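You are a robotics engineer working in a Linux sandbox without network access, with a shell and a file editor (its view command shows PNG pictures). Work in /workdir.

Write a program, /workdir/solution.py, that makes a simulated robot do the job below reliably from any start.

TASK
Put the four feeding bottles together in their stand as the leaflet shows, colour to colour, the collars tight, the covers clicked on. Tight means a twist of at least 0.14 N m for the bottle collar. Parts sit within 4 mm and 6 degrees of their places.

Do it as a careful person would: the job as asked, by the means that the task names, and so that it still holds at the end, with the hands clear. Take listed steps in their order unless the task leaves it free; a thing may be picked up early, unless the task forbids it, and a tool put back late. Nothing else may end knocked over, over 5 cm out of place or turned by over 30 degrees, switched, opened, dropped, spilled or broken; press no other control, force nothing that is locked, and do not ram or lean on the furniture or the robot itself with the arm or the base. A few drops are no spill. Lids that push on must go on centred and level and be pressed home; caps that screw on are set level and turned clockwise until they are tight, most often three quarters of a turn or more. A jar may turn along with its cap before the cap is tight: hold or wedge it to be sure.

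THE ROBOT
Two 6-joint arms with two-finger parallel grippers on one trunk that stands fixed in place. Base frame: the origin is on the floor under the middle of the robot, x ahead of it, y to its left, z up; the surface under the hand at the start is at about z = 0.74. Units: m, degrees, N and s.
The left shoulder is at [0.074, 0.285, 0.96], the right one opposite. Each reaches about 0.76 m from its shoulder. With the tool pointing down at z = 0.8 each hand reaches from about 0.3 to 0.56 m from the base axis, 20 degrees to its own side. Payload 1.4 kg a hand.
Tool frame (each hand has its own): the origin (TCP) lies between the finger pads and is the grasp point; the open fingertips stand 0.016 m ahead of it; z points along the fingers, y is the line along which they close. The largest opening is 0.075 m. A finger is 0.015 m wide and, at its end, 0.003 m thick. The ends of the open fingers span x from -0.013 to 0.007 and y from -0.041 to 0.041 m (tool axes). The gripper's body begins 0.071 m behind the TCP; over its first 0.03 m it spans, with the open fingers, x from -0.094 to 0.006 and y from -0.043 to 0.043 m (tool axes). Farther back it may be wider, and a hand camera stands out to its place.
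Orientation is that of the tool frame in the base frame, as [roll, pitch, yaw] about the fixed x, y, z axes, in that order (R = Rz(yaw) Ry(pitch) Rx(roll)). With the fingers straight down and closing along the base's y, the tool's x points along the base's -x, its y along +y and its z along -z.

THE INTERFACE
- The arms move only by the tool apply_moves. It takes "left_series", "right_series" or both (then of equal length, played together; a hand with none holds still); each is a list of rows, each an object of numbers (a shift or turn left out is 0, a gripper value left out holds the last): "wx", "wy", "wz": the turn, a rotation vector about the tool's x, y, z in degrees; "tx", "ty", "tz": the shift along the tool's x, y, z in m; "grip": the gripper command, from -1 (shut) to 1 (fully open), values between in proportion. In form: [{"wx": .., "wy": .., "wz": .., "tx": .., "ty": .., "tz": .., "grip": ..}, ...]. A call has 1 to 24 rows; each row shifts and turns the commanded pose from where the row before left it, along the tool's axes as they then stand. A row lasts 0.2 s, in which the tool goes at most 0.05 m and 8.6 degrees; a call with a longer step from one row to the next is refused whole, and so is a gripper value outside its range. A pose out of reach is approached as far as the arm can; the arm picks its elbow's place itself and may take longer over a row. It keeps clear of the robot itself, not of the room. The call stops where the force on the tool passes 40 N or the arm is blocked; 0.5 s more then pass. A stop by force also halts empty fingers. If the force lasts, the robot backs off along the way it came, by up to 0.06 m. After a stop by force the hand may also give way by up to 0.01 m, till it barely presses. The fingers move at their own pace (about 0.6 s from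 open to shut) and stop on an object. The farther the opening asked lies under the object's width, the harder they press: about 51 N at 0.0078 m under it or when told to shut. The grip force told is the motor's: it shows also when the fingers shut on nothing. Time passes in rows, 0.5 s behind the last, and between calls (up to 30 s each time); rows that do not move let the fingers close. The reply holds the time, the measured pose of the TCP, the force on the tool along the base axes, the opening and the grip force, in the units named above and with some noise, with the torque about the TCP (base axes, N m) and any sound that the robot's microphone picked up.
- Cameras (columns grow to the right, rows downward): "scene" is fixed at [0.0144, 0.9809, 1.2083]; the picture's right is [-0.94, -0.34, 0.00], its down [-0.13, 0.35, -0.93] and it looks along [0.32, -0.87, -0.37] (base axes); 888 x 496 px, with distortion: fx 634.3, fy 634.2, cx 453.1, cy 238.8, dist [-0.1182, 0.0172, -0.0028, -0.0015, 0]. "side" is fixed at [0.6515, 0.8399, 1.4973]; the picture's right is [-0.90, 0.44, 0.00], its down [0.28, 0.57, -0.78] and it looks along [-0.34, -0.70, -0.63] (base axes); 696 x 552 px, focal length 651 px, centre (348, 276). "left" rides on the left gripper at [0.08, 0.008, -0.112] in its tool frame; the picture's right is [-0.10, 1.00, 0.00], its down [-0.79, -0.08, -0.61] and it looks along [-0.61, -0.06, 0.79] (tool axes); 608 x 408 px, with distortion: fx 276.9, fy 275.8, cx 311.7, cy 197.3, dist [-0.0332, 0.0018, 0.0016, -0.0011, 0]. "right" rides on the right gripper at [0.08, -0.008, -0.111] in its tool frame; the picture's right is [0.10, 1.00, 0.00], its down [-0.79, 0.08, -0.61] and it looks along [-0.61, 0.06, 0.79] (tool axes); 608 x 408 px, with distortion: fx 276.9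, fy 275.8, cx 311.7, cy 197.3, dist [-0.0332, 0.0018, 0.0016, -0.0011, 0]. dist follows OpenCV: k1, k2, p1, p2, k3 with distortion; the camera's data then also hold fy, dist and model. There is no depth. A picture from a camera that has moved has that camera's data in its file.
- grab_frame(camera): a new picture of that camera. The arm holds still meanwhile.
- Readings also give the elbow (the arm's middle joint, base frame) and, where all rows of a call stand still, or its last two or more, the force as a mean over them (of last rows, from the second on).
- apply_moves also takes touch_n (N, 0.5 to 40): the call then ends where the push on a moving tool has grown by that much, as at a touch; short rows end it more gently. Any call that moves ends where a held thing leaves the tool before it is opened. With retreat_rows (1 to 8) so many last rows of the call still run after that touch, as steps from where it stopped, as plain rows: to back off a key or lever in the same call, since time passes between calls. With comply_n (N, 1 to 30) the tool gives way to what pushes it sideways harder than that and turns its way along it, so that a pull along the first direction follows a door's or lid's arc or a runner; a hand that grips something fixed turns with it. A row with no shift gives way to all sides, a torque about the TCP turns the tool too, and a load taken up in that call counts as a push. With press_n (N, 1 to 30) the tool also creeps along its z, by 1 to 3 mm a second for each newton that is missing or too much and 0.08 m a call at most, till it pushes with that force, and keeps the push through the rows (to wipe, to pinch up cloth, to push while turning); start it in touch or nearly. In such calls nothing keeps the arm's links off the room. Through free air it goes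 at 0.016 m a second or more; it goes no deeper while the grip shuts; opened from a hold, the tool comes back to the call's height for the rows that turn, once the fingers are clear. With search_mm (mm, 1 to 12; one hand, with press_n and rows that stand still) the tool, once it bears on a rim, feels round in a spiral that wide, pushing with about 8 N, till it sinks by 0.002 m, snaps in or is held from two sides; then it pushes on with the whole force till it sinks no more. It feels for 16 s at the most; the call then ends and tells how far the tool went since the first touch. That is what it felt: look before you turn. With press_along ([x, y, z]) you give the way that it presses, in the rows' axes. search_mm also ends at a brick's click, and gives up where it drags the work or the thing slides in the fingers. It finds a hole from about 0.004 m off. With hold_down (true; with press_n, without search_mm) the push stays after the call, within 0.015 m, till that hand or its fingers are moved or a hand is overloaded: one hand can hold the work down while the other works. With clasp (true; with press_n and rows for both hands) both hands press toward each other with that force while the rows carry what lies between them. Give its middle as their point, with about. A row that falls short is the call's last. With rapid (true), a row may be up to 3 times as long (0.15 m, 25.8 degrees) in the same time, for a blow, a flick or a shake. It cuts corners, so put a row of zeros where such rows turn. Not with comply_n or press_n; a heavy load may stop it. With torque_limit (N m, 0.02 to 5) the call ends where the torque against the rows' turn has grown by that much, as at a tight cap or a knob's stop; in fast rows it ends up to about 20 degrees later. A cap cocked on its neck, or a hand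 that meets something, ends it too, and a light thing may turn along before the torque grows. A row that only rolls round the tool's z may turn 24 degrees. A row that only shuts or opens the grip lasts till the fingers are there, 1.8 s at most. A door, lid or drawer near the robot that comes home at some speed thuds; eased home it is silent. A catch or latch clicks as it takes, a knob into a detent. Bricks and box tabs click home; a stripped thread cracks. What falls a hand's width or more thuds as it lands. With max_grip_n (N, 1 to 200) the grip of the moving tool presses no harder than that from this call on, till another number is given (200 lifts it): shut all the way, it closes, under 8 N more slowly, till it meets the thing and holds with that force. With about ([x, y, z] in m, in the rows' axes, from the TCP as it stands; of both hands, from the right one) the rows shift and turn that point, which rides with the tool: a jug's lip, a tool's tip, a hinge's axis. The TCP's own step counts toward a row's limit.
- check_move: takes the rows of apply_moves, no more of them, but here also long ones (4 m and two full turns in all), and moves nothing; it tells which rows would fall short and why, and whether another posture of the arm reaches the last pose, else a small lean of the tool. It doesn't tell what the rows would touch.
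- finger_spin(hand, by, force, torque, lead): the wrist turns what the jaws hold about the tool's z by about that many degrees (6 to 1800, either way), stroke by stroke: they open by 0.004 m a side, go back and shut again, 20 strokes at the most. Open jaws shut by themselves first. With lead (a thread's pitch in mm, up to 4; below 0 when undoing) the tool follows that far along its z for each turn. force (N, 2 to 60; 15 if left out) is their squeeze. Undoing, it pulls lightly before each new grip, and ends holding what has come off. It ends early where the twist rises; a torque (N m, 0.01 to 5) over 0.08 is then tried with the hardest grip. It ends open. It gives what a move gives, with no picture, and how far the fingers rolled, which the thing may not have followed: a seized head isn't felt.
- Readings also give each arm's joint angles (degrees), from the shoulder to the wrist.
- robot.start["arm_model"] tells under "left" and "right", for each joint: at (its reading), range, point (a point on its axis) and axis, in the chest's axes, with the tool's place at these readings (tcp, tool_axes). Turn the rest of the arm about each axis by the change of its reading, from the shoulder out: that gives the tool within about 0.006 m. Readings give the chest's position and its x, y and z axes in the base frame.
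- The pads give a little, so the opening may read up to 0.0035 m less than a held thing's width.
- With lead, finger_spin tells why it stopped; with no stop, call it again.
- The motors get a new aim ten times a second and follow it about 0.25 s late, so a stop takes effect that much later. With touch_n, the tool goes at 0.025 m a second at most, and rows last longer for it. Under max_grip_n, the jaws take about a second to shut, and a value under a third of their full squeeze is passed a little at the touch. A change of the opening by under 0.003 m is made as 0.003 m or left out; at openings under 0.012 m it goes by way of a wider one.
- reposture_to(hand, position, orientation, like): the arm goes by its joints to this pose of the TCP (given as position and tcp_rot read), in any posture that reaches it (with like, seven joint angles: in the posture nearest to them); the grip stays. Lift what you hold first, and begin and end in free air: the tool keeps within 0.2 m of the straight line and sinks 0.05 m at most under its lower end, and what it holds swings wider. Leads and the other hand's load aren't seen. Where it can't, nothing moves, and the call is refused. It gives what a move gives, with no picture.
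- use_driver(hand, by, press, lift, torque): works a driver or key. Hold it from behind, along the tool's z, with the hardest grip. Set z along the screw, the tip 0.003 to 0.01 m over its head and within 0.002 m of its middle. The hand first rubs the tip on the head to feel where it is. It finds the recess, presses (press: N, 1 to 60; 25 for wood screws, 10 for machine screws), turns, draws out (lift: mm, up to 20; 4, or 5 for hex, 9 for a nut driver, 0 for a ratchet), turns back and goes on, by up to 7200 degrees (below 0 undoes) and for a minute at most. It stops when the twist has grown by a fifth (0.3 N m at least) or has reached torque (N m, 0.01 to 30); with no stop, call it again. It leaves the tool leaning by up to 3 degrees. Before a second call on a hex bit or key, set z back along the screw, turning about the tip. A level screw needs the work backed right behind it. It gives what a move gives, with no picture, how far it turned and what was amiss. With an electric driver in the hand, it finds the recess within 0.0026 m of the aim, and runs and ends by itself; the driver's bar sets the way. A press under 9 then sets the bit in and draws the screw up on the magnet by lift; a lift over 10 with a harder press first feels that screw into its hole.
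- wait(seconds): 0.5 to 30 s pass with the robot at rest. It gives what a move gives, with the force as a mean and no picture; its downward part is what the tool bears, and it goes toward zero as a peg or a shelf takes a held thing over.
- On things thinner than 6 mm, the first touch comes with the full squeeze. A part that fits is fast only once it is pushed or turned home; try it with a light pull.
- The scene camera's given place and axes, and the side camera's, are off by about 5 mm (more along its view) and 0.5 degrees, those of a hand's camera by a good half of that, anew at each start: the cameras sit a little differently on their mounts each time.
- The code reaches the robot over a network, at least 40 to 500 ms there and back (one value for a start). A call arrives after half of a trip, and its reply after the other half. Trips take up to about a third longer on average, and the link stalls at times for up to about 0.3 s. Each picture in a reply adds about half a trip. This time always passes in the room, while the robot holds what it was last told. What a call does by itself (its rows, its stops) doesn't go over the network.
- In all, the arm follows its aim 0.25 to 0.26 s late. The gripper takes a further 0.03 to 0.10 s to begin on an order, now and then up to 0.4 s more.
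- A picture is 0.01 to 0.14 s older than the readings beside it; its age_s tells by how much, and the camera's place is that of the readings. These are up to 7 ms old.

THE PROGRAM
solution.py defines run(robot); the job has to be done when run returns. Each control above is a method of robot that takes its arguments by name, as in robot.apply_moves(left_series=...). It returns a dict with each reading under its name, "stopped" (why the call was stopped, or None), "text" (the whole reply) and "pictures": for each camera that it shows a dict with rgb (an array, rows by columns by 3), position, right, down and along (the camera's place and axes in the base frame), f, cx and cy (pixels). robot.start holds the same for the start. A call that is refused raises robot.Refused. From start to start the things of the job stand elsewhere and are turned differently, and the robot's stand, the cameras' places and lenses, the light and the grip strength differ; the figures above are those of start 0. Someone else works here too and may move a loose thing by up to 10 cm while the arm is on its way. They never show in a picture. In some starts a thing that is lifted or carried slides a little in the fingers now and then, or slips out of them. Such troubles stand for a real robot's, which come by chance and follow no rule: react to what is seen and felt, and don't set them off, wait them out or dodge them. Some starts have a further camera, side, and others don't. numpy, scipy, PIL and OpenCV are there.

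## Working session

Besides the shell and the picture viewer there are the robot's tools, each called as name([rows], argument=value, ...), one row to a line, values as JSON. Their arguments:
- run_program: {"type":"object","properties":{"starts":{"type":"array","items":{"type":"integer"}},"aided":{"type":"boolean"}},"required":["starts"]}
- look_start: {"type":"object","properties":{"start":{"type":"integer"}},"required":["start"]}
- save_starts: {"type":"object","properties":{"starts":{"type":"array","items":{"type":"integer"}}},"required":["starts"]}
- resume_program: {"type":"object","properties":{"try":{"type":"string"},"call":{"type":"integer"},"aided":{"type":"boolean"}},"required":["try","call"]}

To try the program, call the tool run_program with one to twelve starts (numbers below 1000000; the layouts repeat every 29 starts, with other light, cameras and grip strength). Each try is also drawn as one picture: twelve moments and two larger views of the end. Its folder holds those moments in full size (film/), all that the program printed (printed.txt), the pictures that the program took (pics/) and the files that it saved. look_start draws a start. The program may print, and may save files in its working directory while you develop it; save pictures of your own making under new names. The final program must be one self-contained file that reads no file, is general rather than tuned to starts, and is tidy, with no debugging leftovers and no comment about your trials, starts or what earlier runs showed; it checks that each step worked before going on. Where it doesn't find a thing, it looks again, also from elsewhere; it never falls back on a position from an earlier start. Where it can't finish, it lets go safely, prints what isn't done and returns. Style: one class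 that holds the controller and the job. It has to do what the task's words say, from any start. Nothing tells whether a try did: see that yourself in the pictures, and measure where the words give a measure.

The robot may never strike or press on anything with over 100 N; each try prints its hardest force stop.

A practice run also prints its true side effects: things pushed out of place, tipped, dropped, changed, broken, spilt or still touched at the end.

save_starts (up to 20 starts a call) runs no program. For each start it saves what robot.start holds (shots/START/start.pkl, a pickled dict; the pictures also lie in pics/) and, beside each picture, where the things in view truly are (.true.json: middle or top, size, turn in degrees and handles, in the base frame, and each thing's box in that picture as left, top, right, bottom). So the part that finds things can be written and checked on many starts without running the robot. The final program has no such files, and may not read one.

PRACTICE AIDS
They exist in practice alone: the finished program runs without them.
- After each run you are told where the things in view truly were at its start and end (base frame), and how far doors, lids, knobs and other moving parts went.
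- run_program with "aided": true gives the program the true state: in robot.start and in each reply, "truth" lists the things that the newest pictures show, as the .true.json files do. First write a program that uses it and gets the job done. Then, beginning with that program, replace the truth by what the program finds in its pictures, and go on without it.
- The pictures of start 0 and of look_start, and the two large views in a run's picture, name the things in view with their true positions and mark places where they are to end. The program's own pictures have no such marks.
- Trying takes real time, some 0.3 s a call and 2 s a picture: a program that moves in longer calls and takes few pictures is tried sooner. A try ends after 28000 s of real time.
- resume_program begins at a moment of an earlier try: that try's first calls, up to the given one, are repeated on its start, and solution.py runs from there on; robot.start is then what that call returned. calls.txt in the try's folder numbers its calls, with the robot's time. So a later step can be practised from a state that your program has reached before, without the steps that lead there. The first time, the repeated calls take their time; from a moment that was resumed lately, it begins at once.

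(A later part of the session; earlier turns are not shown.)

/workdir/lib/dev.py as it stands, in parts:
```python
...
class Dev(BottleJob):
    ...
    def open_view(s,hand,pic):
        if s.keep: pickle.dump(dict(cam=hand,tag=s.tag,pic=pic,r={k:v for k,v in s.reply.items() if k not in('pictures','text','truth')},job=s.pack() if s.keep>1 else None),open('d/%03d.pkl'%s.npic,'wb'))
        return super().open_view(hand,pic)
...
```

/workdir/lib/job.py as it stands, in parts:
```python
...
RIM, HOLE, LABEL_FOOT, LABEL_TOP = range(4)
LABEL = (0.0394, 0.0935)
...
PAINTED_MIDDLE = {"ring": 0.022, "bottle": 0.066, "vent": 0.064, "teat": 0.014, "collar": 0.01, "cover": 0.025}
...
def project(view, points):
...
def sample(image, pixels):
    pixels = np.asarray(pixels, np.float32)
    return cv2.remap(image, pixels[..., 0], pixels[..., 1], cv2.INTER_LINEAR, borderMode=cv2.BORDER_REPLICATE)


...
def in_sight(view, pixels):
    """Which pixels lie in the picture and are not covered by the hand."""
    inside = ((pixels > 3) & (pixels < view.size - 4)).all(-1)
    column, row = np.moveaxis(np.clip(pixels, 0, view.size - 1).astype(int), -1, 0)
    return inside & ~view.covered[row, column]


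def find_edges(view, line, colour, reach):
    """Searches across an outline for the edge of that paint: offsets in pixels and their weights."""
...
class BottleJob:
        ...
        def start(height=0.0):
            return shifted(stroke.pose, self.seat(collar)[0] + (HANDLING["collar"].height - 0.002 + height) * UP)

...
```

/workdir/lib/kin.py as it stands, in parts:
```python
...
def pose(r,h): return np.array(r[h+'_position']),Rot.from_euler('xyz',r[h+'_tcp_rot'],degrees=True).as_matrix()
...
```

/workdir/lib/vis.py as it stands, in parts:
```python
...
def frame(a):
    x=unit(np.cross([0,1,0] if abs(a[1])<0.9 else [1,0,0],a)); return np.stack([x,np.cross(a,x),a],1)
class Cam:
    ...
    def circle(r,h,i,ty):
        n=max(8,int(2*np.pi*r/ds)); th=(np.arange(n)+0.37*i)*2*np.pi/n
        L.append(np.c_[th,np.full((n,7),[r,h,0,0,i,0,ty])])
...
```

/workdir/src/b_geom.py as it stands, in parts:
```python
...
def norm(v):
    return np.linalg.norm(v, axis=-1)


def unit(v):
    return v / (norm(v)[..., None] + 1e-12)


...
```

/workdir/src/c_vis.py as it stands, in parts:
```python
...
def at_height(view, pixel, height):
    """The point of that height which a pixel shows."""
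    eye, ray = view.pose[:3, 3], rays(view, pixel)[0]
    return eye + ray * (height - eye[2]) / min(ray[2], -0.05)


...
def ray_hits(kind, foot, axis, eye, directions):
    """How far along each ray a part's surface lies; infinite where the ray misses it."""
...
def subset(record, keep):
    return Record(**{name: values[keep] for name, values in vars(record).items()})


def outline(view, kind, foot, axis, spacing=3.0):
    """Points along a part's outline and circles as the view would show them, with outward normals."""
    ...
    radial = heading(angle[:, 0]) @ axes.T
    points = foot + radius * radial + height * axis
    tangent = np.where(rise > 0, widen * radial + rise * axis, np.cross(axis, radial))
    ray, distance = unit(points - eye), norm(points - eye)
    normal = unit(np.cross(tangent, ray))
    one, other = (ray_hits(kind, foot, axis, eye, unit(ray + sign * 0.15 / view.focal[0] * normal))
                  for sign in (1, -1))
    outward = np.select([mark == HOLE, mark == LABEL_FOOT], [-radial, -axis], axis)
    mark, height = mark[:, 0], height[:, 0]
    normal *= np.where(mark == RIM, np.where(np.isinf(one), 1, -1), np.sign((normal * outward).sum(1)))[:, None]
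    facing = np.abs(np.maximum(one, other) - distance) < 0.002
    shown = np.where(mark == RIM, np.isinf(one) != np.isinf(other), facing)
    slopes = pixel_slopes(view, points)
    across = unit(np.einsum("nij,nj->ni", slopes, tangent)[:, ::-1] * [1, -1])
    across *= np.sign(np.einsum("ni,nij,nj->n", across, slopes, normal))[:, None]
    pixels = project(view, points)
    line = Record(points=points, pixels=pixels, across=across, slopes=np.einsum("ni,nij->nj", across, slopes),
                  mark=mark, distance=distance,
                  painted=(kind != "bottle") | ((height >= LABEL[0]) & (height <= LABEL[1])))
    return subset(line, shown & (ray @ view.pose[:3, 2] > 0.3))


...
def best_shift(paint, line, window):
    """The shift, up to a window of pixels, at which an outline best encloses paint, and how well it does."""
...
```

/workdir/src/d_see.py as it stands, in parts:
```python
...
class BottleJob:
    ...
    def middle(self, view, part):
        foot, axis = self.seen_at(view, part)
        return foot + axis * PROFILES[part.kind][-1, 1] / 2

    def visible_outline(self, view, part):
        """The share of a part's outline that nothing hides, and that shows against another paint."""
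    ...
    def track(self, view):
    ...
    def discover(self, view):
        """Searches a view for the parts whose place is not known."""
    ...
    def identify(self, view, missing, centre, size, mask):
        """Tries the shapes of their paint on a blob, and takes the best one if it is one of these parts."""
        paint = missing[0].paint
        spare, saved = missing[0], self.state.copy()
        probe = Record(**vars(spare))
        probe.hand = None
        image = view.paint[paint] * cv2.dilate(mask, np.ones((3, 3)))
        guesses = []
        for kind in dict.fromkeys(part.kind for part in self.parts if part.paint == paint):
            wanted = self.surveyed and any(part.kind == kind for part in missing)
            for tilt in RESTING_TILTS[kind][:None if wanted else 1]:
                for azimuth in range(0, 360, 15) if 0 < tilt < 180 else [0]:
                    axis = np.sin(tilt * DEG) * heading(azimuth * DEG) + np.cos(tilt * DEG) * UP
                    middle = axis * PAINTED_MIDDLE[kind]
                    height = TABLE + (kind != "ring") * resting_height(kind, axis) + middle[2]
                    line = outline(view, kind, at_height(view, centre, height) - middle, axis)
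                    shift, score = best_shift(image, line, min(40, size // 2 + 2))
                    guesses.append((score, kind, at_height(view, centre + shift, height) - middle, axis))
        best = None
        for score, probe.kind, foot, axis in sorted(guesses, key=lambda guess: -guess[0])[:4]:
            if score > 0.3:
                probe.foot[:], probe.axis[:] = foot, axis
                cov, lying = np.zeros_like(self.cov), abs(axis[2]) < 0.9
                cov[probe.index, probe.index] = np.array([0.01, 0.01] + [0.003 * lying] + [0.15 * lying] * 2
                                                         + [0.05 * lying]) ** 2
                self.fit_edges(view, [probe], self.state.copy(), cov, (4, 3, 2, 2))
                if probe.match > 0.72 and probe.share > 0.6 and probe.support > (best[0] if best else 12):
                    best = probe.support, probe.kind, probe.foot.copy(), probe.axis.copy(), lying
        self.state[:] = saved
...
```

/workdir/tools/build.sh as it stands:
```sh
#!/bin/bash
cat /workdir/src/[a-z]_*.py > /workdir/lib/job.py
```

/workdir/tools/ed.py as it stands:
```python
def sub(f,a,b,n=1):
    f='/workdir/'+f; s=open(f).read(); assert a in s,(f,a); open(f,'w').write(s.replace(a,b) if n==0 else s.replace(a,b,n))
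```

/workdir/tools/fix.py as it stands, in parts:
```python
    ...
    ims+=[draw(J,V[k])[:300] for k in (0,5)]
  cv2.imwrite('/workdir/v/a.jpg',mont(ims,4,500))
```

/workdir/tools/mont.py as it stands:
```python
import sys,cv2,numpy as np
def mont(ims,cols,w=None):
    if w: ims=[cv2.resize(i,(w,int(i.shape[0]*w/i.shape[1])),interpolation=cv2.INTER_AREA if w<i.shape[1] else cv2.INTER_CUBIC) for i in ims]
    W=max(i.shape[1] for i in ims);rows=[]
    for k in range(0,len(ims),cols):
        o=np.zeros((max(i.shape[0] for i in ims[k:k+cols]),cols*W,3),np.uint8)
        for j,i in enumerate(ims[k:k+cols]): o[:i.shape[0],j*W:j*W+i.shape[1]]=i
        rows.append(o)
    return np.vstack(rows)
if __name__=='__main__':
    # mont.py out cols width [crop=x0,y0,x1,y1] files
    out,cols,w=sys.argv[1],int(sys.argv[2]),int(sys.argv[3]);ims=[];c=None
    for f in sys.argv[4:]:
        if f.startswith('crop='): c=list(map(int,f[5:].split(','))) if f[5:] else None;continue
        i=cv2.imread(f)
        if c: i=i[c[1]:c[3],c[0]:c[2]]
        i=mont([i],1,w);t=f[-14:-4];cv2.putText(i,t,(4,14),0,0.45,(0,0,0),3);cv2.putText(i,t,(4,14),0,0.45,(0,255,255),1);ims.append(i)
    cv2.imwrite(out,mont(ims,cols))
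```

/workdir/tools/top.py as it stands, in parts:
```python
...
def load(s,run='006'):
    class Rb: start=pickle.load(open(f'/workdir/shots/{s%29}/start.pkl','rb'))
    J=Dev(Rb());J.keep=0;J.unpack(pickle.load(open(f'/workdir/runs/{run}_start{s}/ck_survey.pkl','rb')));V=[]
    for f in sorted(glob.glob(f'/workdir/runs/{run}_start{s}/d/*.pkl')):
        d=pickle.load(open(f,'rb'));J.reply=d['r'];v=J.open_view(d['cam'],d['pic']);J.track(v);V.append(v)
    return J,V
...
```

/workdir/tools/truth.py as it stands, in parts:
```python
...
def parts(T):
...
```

```bash
cd /workdir; cat > tools/idt.py <<'E'
"""idt.py run start frame... : replays up to each frame and prints what identify sees there"""
import sys;sys.path.insert(0,'/workdir/lib');sys.path.insert(0,'/workdir/tools')
from dev import *
from mont import mont
os.chdir('/tmp')
run,s=sys.argv[1],int(sys.argv[2]);want=list(map(int,sys.argv[3:]))
class Rb: start=pickle.load(open(f'/workdir/shots/{s%29}/start.pkl','rb'))
class D(Dev):
    talk=False
    def identify(s,view,missing,centre,size,mask):
        if s.talk: print('  blob',missing[0].paint,centre,size)
        return super().identify(view,missing,centre,size,mask)
    def fit_edges(s,view,parts,*a):
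        f0=parts[0].foot.copy() if parts else 0;r=super().fit_edges(view,parts,*a)
        if s.talk and len(parts)==1 and not any(parts[0] is q for q in s.parts):
            p=parts[0];print('     ',p.kind,f0*1e3,p.foot*1e3,p.axis,'m%.2f s%.2f sup%d shown%d'%(p.match,p.share,p.support,p.shown))
        return r
J=D(Rb());J.keep=0
for k,f in enumerate(sorted(glob.glob(f'/workdir/runs/{run}_start{s}/d/*.pkl'))[:max(want)+1]):
    d=pickle.load(open(f,'rb'));J.reply=d['r'];J.talk=k in want
    if J.talk: print('frame',k)
    v=J.open_view(d['cam'],d['pic']);J.track(v);J.discover(v)
E
python3 tools/idt.py 023 0 3 7 9 10 26
```

```text
frame 3
  blob blue [198.66  72.63] 46
      collar [258.28 363.5  740.  ] [258.28 363.5  740.  ] [0. 0. 1.] m0.17 s1.00 sup-95 shown64
      bottle [268.33 367.26 740.  ] [269.12 368.38 740.  ] [0. 0. 1.] m0.59 s1.00 sup11 shown75
      cover [258.26 363.35 740.  ] [258.26 363.35 740.  ] [0. 0. 1.] m0.23 s1.00 sup-85 shown65
      ring [251.1  363.64 740.  ] [251.1  363.64 740.  ] [0. 0. 1.] m0.21 s1.00 sup-85 shown62
  blob green [462.41  76.36] 52
      bottle [582.09 329.27 740.  ] [582.32 329.51 740.  ] [0. 0. 1.] m0.68 s1.00 sup64 shown73
      collar [600.77 323.57 740.  ] [600.77 323.57 740.  ] [0. 0. 1.] m0.27 s1.00 sup-78 shown66
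      ring [604.41 319.8  740.  ] [604.41 319.8  740.  ] [0. 0. 1.] m0.38 s1.00 sup-50 shown58
      cover [599.6  317.39 740.  ] [599.6  317.39 740.  ] [0. 0. 1.] m0.28 s1.00 sup-71 shown61
  blob pale blue [196.86  74.29] 49
  blob pale blue [207.29 133.37] 70
      vent [307.61 307.19 744.52] [308.37 303.58 744.6 ] [-0.97 -0.23  0.09] m0.69 s1.00 sup5 shown71
      vent [148.25 307.85 744.52] [148.25 307.85 744.52] [ 0.96 -0.26  0.14] m0.21 s1.00 sup-92 shown67
      vent [311.88 284.51 744.52] [311.88 284.51 744.52] [-0.99  0.    0.14] m0.27 s1.00 sup-78 shown66
      vent [156.3  327.37 744.52] [156.3  327.37 744.52] [ 0.86 -0.5   0.14] m0.23 s1.00 sup-90 shown69
frame 7
  blob pink [287.2  116.11] 44
      bottle [383.05 401.2  740.  ] [380.71 400.99 740.  ] [0. 0. 1.] m0.64 s1.00 sup43 shown77
      collar [390.11 402.43 740.  ] [390.11 402.43 740.  ] [0. 0. 1.] m0.04 s1.00 sup-129 shown69
      ring [398.56 405.29 740.  ] [398.56 405.29 740.  ] [0. 0. 1.] m0.38 s1.00 sup-56 shown64
      cover [391.98 402.38 740.  ] [391.98 402.38 740.  ] [0. 0. 1.] m0.06 s1.00 sup-124 shown68
  blob yellow [403.53 115.94] 54
      ring [342.78 557.23 740.  ] [342.78 557.23 740.  ] [0. 0. 1.] m0.32 s1.00 sup-63 shown60
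      bottle [331.42 538.73 740.  ] [331.25 538.8  740.  ] [0. 0. 1.] m0.77 s1.00 sup80 shown75
      teat [337.6  543.17 740.  ] [337.6  543.17 740.  ] [0. 0. 1.] m0.14 s1.00 sup-66 shown42
      collar [343.06 550.47 740.  ] [343.06 550.47 740.  ] [0. 0. 1.] m0.16 s1.00 sup-101 shown67
  blob pale blue [75.48 34.88] 74
      vent [312.75 139.24 744.52] [312.75 139.24 744.52] [0.96 0.26 0.14] m0.00 s0.19 sup-26 shown13
      vent [388.54 148.15 744.52] [388.54 148.15 744.52] [-0.99  0.    0.14] m0.00 s0.09 sup0 shown6
      vent [408.62 139.14 744.52] [408.62 139.14 744.52] [-0.96  0.26  0.14] m0.05 s0.32 sup-39 shown21
      vent [260.52 160.27 744.52] [260.52 160.27 744.52] [ 0.96 -0.26  0.14] m0.15 s0.30 sup-31 shown20
  blob pale blue [215.61  15.36] 35
      vent [220.61 291.02 744.52] [220.61 291.02 744.52] [0.99 0.   0.14] m0.19 s0.51 sup-53 shown37
frame 9
  blob pink [349.42 120.74] 45
      bottle [379.7  402.91 740.  ] [380.5  400.77 740.  ] [0. 0. 1.] m0.66 s1.00 sup65 shown77
      ring [376.26 424.52 740.  ] [376.26 424.52 740.  ] [0. 0. 1.] m0.25 s1.00 sup-77 shown61
      collar [380.5  416.99 740.  ] [380.5  416.99 740.  ] [0. 0. 1.] m0.12 s1.00 sup-110 shown67
      cover [381.81 420.52 740.  ] [381.81 420.52 740.  ] [0. 0. 1.] m0.30 s1.00 sup-69 shown63
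  blob blue [442.57  86.12] 56
      bottle [268.61 365.76 740.  ] [269.99 364.71 740.  ] [0. 0. 1.] m0.64 s1.00 sup44 shown76
      collar [257.1  379.41 740.  ] [257.1  379.41 740.  ] [0. 0. 1.] m0.22 s1.00 sup-91 shown68
      cover [256.04 379.47 740.  ] [256.04 379.47 740.  ] [0. 0. 1.] m0.19 s1.00 sup-88 shown62
      ring [251.3  379.98 740.  ] [251.3  379.98 740.  ] [0. 0. 1.] m0.18 s1.00 sup-87 shown60
  blob pale blue [456.21  11.09] 102
      vent [311.85 304.09 744.52] [310.12 303.29 746.13] [-0.97 -0.24  0.09] m0.67 s0.63 sup0 shown48
      vent [208.4  293.83 744.52] [208.4  293.83 744.52] [0.99 0.   0.14] m0.30 s0.69 sup-58 shown53
      vent [264.15 202.21 744.52] [264.15 202.21 744.52] [-0.26  0.96  0.14] m0.17 s0.24 sup-27 shown18
  blob pale blue [450.72  77.21] 58
      vent [195.98 304.53 744.52] [195.98 304.53 744.52] [0.7  0.7  0.14] m0.06 s1.00 sup-130 shown71
      vent [167.59 365.64 744.52] [167.59 365.64 744.52] [0.99 0.   0.14] m0.16 s1.00 sup-101 shown67
frame 10
  blob blue [459.58 132.26] 54
      bottle [269.99 366.7  740.  ] [270.39 365.61 740.  ] [0. 0. 1.] m0.71 s1.00 sup78 shown72
      cover [270.25 393.58 740.  ] [270.25 393.58 740.  ] [0. 0. 1.] m0.27 s1.00 sup-72 shown60
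      collar [270.85 392.67 740.  ] [270.85 392.67 740.  ] [0. 0. 1.] m0.25 s1.00 sup-85 shown68
      ring [270.65 397.6  740.  ] [270.65 397.6  740.  ] [0. 0. 1.] m0.17 s1.00 sup-88 shown59
  blob yellow [ 27.5  134.56] 20
  blob yellow [104.04 181.86] 16
  blob pale blue [66.09  9.05] 72
  blob pale blue [448.47  53.17] 45
      vent [311.94 306.22 744.52] [311.41 304.83 747.53] [-0.96 -0.26  0.11] m0.73 s1.00 sup16 shown88
      vent [173.84 340.99 744.52] [173.84 340.99 744.52] [ 0.7  -0.7   0.14] m0.25 s1.00 sup-93 shown75
      vent [231.67 369.2  744.52] [231.67 369.2  744.52] [-0.   -0.99  0.14] m0.13 s1.00 sup-120 shown75
      vent [151.12 282.86 744.52] [151.12 282.86 744.52] [0.99 0.   0.14] m0.16 s0.84 sup-94 shown62
frame 26
  blob pink [258.99 166.53] 46
      collar [409.22 406.89 740.  ] [409.22 406.89 740.  ] [0. 0. 1.] m0.27 s0.86 sup-75 shown63
      bottle [381.25 399.61 740.  ] [379.83 399.18 740.  ] [0. 0. 1.] m0.77 s0.72 sup60 shown57
      cover [404.74 410.86 740.  ] [404.74 410.86 740.  ] [0. 0. 1.] m0.15 s0.80 sup-80 shown52
      ring [410.52 410.89 740.  ] [407.72 411.2  740.  ] [0. 0. 1.] m0.55 s0.74 sup-17 shown49
  blob blue [289.27  63.23] 58
      bottle [272.91 365.7  740.  ] [272.91 365.7  740.  ] [0. 0. 1.] m0.00 s1.00 sup-191 shown102
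      collar [279.72 371.15 740.  ] [279.72 371.15 740.  ] [0. 0. 1.] m0.12 s1.00 sup-140 shown85
      cover [281.17 371.7  740.  ] [281.17 371.7  740.  ] [0. 0. 1.] m0.07 s1.00 sup-150 shown84
      ring [288.28 371.73 740.  ] [288.28 371.73 740.  ] [0. 0. 1.] m0.02 s1.00 sup-156 shown81
```

```bash
cd /workdir; cat > tools/edges.py <<'E'
"""helpers: replay a run up to a frame; draw the edge search for a part"""
import sys;sys.path.insert(0,'/workdir/lib');sys.path.insert(0,'/workdir/tools')
from dev import *
from mont import mont
os.chdir('/tmp')
def edge_im(J,v,p,k=5,half=60):
    line,sh=J.visible_outline(v,p);off,w=find_edges(v,line,p.paint,2);close=(w>0)&(np.abs(off)<1.2)
    c=project(v,J.middle(v,p)).astype(int);x0,y0=np.clip(c-half,0,v.size-2*half);out=[]
    for src in (np.clip(v.rgb,0,255).astype(np.uint8)[...,::-1],cv2.cvtColor((v.paint[p.paint]*255).astype(np.uint8),8)):
        im=cv2.resize(src[y0:y0+2*half,x0:x0+2*half],None,fx=k,fy=k,interpolation=cv2.INTER_CUBIC)
        for u,ww,cl,pa in zip(line.pixels,w,close,line.painted):
            cv2.circle(im,tuple(np.round((u-[x0,y0]+.5)*k-.5).astype(int)),3 if pa else 1,(0,255,0) if cl else (0,160,255) if ww>0 else (0,0,255),-1)
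        out.append(im)
    return out
def frames(run,s,last):
    class Rb: start=pickle.load(open(f'/workdir/shots/{s%29}/start.pkl','rb'))
    J=Dev(Rb());J.keep=0
    for k,f in enumerate(sorted(glob.glob(f'/workdir/runs/{run}_start{s}/d/*.pkl'))[:last+1]):
        d=pickle.load(open(f,'rb'));J.reply=d['r'];v=J.open_view(d['cam'],d['pic']);J.track(v);J.discover(v);yield k,J,v
E
cat > /tmp/t.py <<'E'
import sys;sys.path.insert(0,'/workdir/tools')
from edges import *
ims=[]
for k,J,v in frames('023',0,26):
    if k in (3,9,26):
        p=Record(**vars(J.parts[5]));p.foot=np.array([.270,.3655,.74]);p.axis=UP*1.
        if k==3:p.foot=np.array([.2691,.3684,.74])
        ims+=edge_im(J,v,p)
cv2.imwrite('/workdir/v/a.jpg',mont(ims[0::2]+ims[1::2],3,520))
E
python3 /tmp/t.py
```

```text
(no output)
```

View /workdir/v/a.jpg

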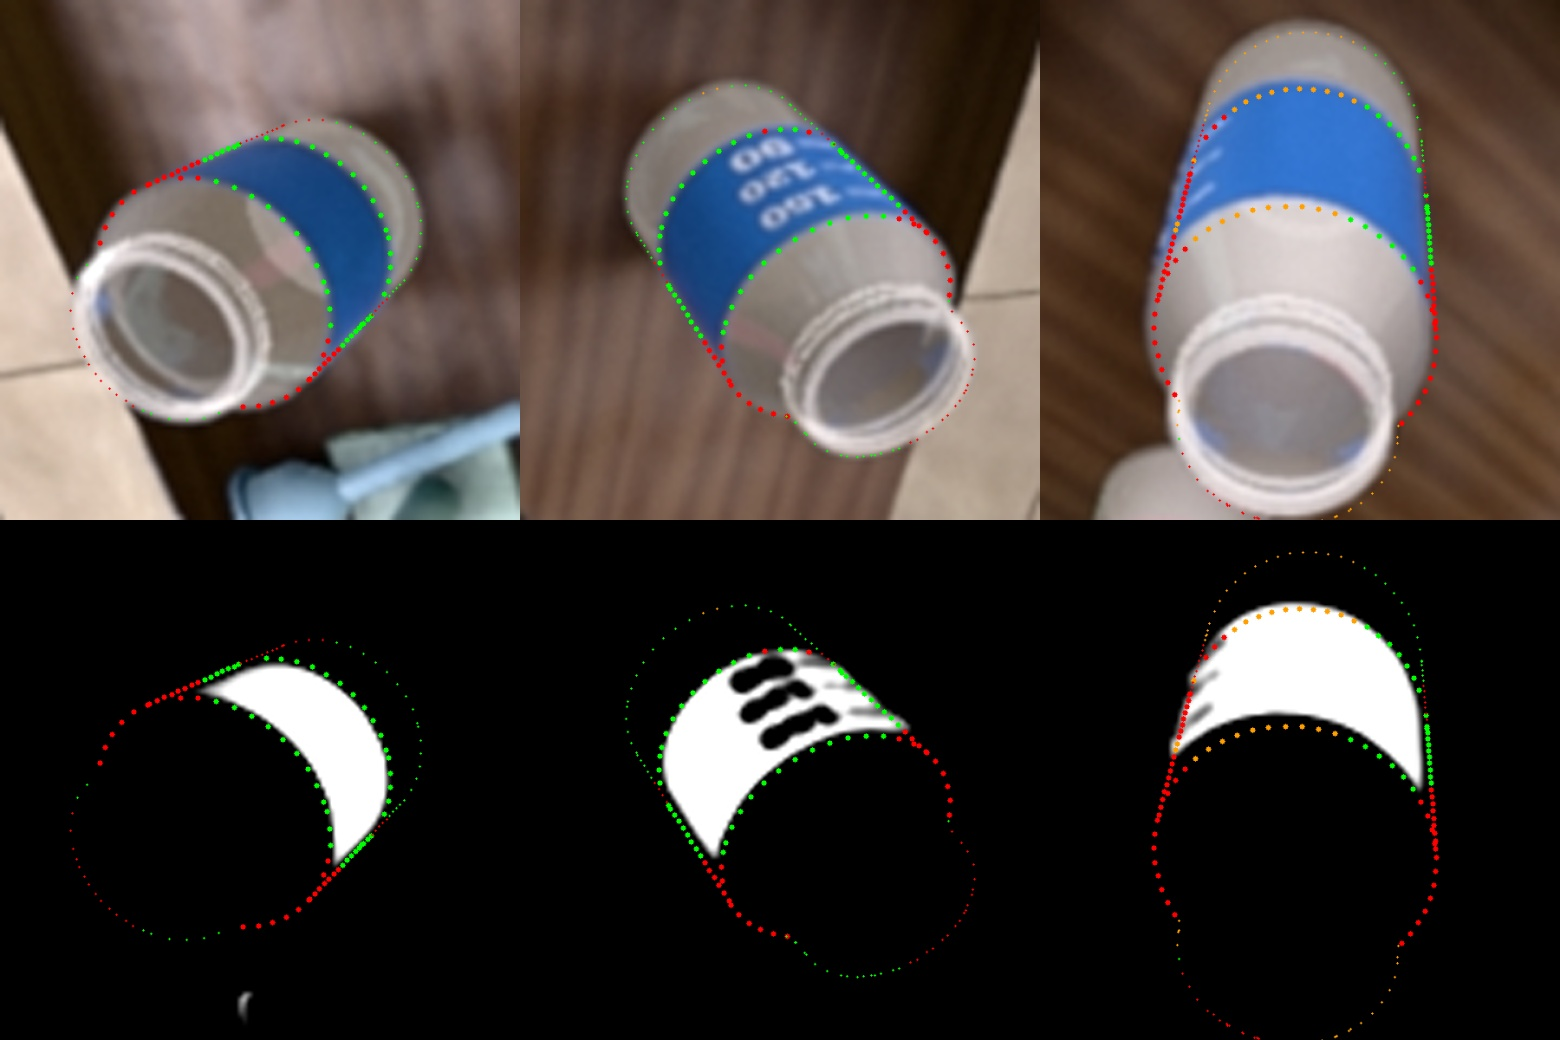

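```bash
cd /workdir; python3 - <<'E'
import sys;sys.path.insert(0,'tools')
from ed import sub
sub('src/c_vis.py','''    mark, height = mark[:, 0], height[:, 0]
''','''    mark = mark[:, 0]
''')
sub('src/c_vis.py','''    pixels = project(view, points)
    line = Record(points=points, pixels=pixels, across=across, slopes=np.einsum("ni,nij->nj", across, slopes),
                  mark=mark, distance=distance,
                  painted=(kind != "bottle") | ((height >= LABEL[0]) & (height <= LABEL[1])))
    return subset(line, shown & (ray @ view.pose[:3, 2] > 0.3))''','''    painted = np.full(len(points), True)
    if kind == "bottle":
        inner = unit(ray - 2 / view.focal[0] * normal)
        height = local[2] + np.minimum(ray_hits(kind, foot, axis, eye, inner), 9) * (inner @ axis)
        painted = (LABEL[0] < height) & (height < LABEL[1])
    line = Record(points=points, pixels=project(view, points), across=across, mark=mark, distance=distance,
                  slopes=np.einsum("ni,nij->nj", across, slopes), painted=painted)
    return subset(line, shown & (painted | (mark == RIM)) & (ray @ view.pose[:3, 2] > 0.3))''')
sub('src/d_see.py','''        guesses = []
        for kind in dict''','''
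        def slid(kind, foot, axis, window):
            """A guess moved over the table to where it best fits the blob, with its score."""
            middle = foot + axis * PAINTED_MIDDLE[kind]
            shift, score = best_shift(image, outline(view, kind, foot, axis), window)
            return score, kind, foot + at_height(view, project(view, middle) + shift, middle[2]) - middle, axis

        guesses = []
        for kind in dict''')
sub('src/d_see.py','''                    line = outline(view, kind, at_height(view, centre, height) - middle, axis)
                    shift, score = best_shift(image, line, min(40, size // 2 + 2))
                    guesses.append((score, kind, at_height(view, centre + shift, height) - middle, axis))
''','''                    guesses.append(slid(kind, at_height(view, centre, height) - middle, axis, min(40, size // 2 + 2)))
''')
sub('src/d_see.py','''        for score, probe.kind, foot, axis in sorted(guesses, key=lambda guess: -guess[0])[:4]:
            if score''','''        for guess in sorted(guesses, key=lambda guess: -guess[0])[:4]:
            score, probe.kind, foot, axis = slid(*guess[1:], 10)
            if score''')
E
tools/build.sh; python3 tools/idt.py 023 0 3 7 9 10 | grep -E "frame|bottle"; python3 tools/mont.py v/a.jpg 3 600 runs/023_start1/d/{002,003,005,007,012,014,016,023,024}.jpg
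```

```text
frame 3
      bottle [268.71 368.24 740.  ] [269.1  368.33 740.  ] [0. 0. 1.] m0.86 s1.00 sup83 shown63
      bottle [581.75 329.3  740.  ] [582.02 329.54 740.  ] [0. 0. 1.] m0.98 s1.00 sup132 shown60
frame 7
      bottle [380.67 400.25 740.  ] [380.87 400.66 740.  ] [0. 0. 1.] m0.95 s1.00 sup128 shown65
      bottle [330.6  537.77 740.  ] [331.58 538.53 740.  ] [0. 0. 1.] m0.97 s1.00 sup125 shown63
frame 9
frame 10
```

View /workdir/v/a.jpg

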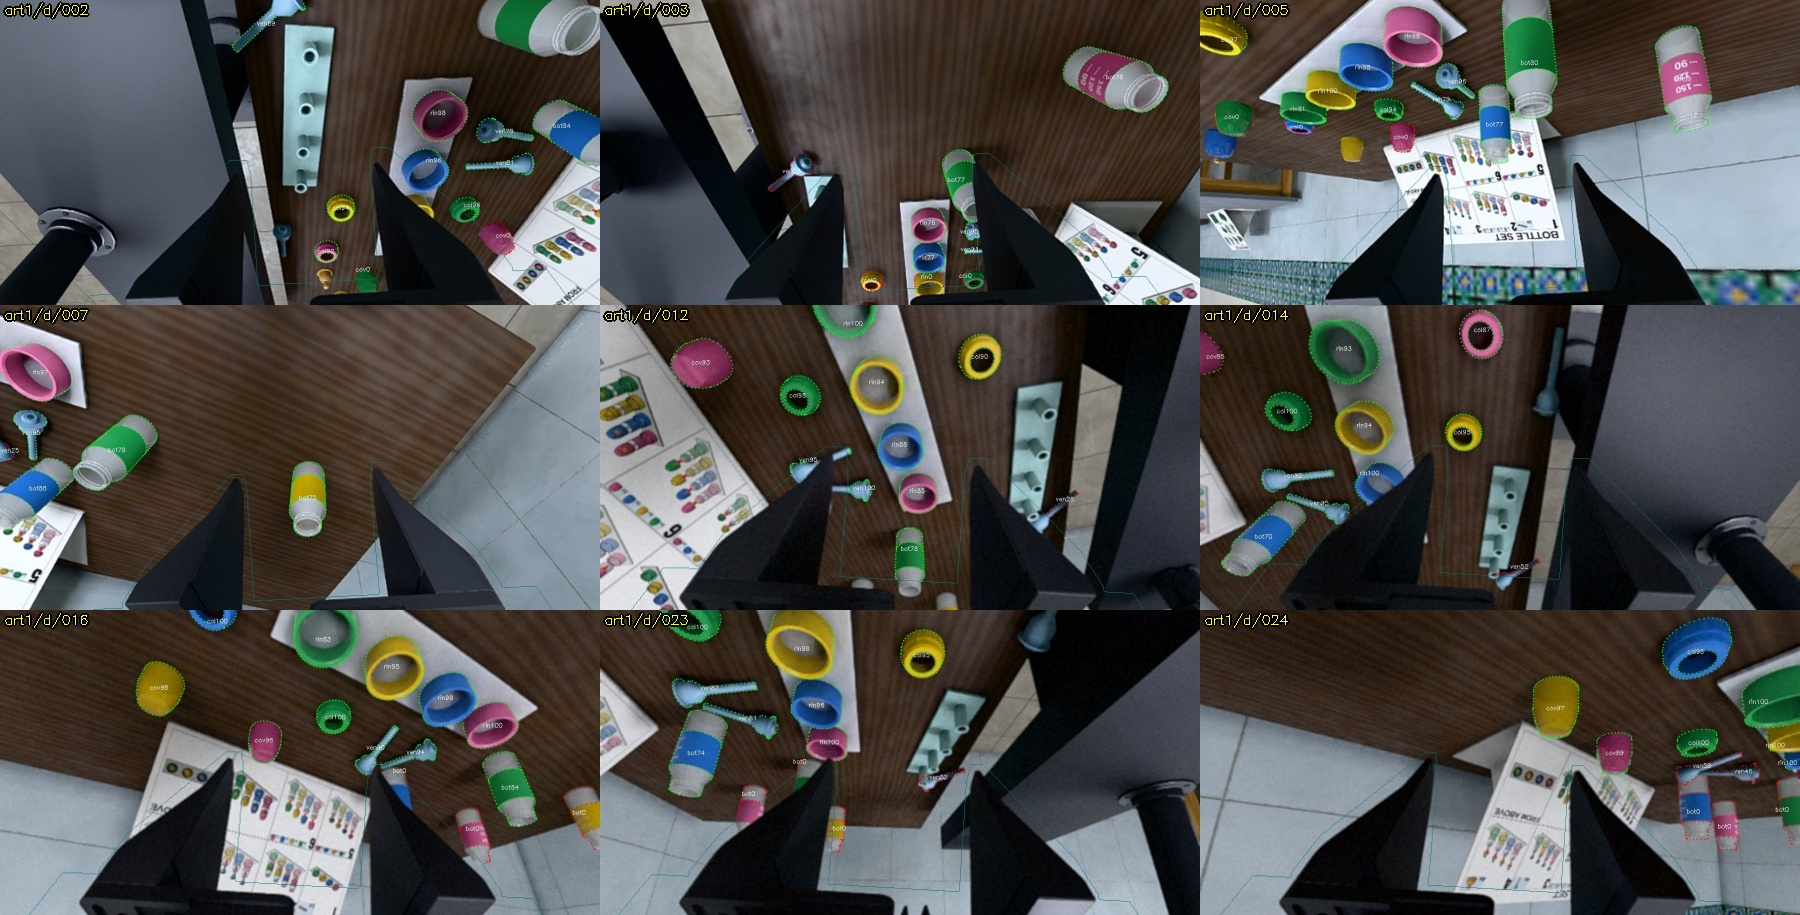

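```bash
cd /workdir; cat > /tmp/t.py <<'E'
import sys;sys.path.insert(0,'/workdir/tools')
from edges import *
ims=[];c=np.array([.195,-.168,.751])-[-.003,.004,0]
for k,J,v in frames('023',1,47):
    u=project(v,c)
    if in_sight(v,u) and norm(v.pose[:3,3]-c)<.5 and (c-v.pose[:3,3])@v.pose[:3,2]>.1:
        x,y=u.astype(int);x0,y0=np.clip([x-50,y-50],0,v.size-100)
        hsv=cv2.cvtColor(cv2.GaussianBlur(v.rgb,(0,0),.7),cv2.COLOR_RGB2HSV)[y0:y0+100,x0:x0+100];m=(hsv[...,0]>180)&(hsv[...,0]<220)&(hsv[...,1]>.3)&(hsv[...,2]>30)
        print(k,v.hand,m.sum(),np.percentile(hsv[m],[10,50,90],axis=0).T.round(2).tolist() if m.any() else '',[p.lost for p in J.parts if p.kind=='vent'])
        ims.append(np.vstack([cv2.resize(a[y0:y0+100,x0:x0+100],None,fx=2.4,fy=2.4) for a in (np.clip(v.rgb*2,0,255).astype(np.uint8)[...,::-1],cv2.cvtColor((v.paint['pale blue']*255).astype(np.uint8),8))]))
cv2.imwrite('/workdir/v/a.jpg',mont(ims[:7],7,240))
E
python3 /tmp/t.py
```

```text
1 left 691 [[198.27, 199.99, 205.98], [0.4, 0.6, 0.79], [42.61, 75.16, 114.33]] [False, True, True, True]
14 right 1118 [[196.21, 200.25, 205.48], [0.39, 0.47, 0.58], [38.0, 64.23, 98.32]] [False, False, False, True]
25 left 760 [[198.22, 200.68, 217.59], [0.34, 0.58, 0.83], [30.67, 56.83, 85.45]] [False, False, False, True]
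36 left 1030 [[198.7, 200.71, 203.62], [0.41, 0.65, 0.87], [44.65, 78.1, 105.27]] [False, False, False, False]
40 right 1892 [[193.88, 197.82, 204.05], [0.38, 0.55, 0.67], [37.14, 56.92, 95.82]] [False, False, False, True]
46 left 2707 [[218.05, 219.24, 219.85], [0.34, 0.37, 0.41], [44.54, 48.2, 54.01]] [False, False, False, True]
```

View /workdir/v/a.jpg

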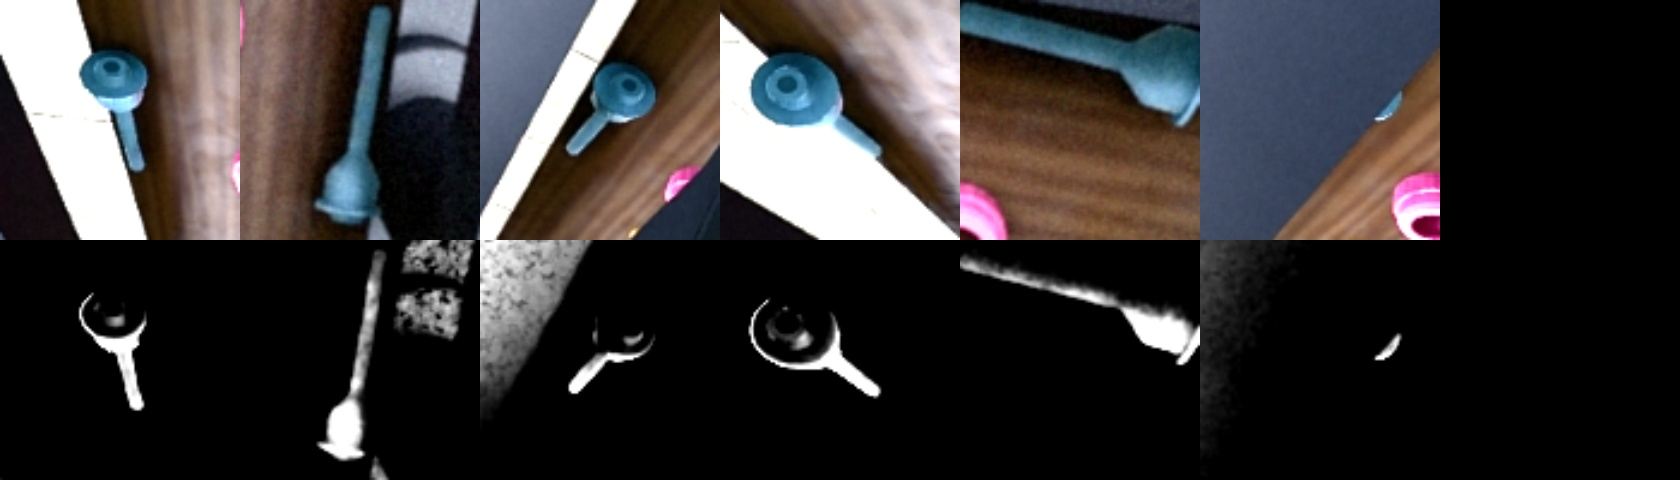

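```bash
cd /workdir; cat > /tmp/t.py <<'E'
import sys;sys.path.insert(0,'/workdir/tools')
from edges import *
from multiprocessing import Pool
def one(s):
    out={}
    for k,J,v in frames('023',s,23):
        hsv=cv2.cvtColor(cv2.GaussianBlur(v.rgb,(0,0),.7),cv2.COLOR_RGB2HSV);allm=v.covered.astype(np.uint8)*0
        for p in J.parts:
            if p.known and p.paint in('blue','pale blue') and (p.foot-v.pose[:3,3])@v.pose[:3,2]>.1:
                l=outline(v,p.kind,p.foot,p.axis)
                if len(l.pixels)<5: continue
                cv2.fillConvexPoly(allm,cv2.convexHull(l.pixels.astype(np.int32)),1)
                if p.match>.6:
                    l,_=J.visible_outline(v,p);l=subset(l,l.painted&(l.mark!=HOLE))
                    out.setdefault((v.hand,p.paint),[]).append(sample(hsv,(l.pixels-2.5*l.across)[None])[0])
        m=cv2.dilate(allm,np.ones((9,9)))==0;m[::2]=0;m[:,::2]=0;m&=(hsv[...,0]>170)&(hsv[...,0]<245)
        out.setdefault((v.hand,'bg'),[]).append(hsv[m])
    return s,{k:np.concatenate(x) for k,x in out.items()},[(p.kind,p.paint) for p in J.parts if p.lost]
R=Pool(2).map(one,[0,1,5,6,7,8,12,22,25,26]);pickle.dump(R,open('/tmp/col.pkl','wb'))
ims=[]
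for s,o,miss in R:
    print(s,miss)
    for h in SIDE:
        im=np.zeros((200,300,3),np.uint8)
        for name,ch in (('bg',1),('blue',0),('pale blue',2)):
            a=o[h,name];a=a[(a[:,2]>25)&(a[:,1]*a[:,2]>10)];H=np.histogram2d(a[:,1],a[:,0],[50,75],[[0,1],[170,245]])[0][::-1]
            im[...,ch]=cv2.resize(np.clip(np.log1p(H/(4 if name=='bg' else 1))*70,0,255).astype(np.uint8),(300,200),interpolation=0)
        for x in (190,200,210,220): im[::4,(x-170)*4]=160
        im[100,::4]=160;cv2.putText(im,'%d%s'%(s,h[0]),(2,14),0,.5,(255,255,255));im[-1]=im[:,-1]=255;ims.append(im)
cv2.imwrite('/workdir/v/a.jpg',mont(ims,4,380))
E
python3 /tmp/t.py
```

```text
0 []
1 [('vent', 'pale blue')]
5 []
6 []
7 []
8 [('vent', 'pale blue')]
12 []
22 [('vent', 'pale blue')]
25 []
26 []
```

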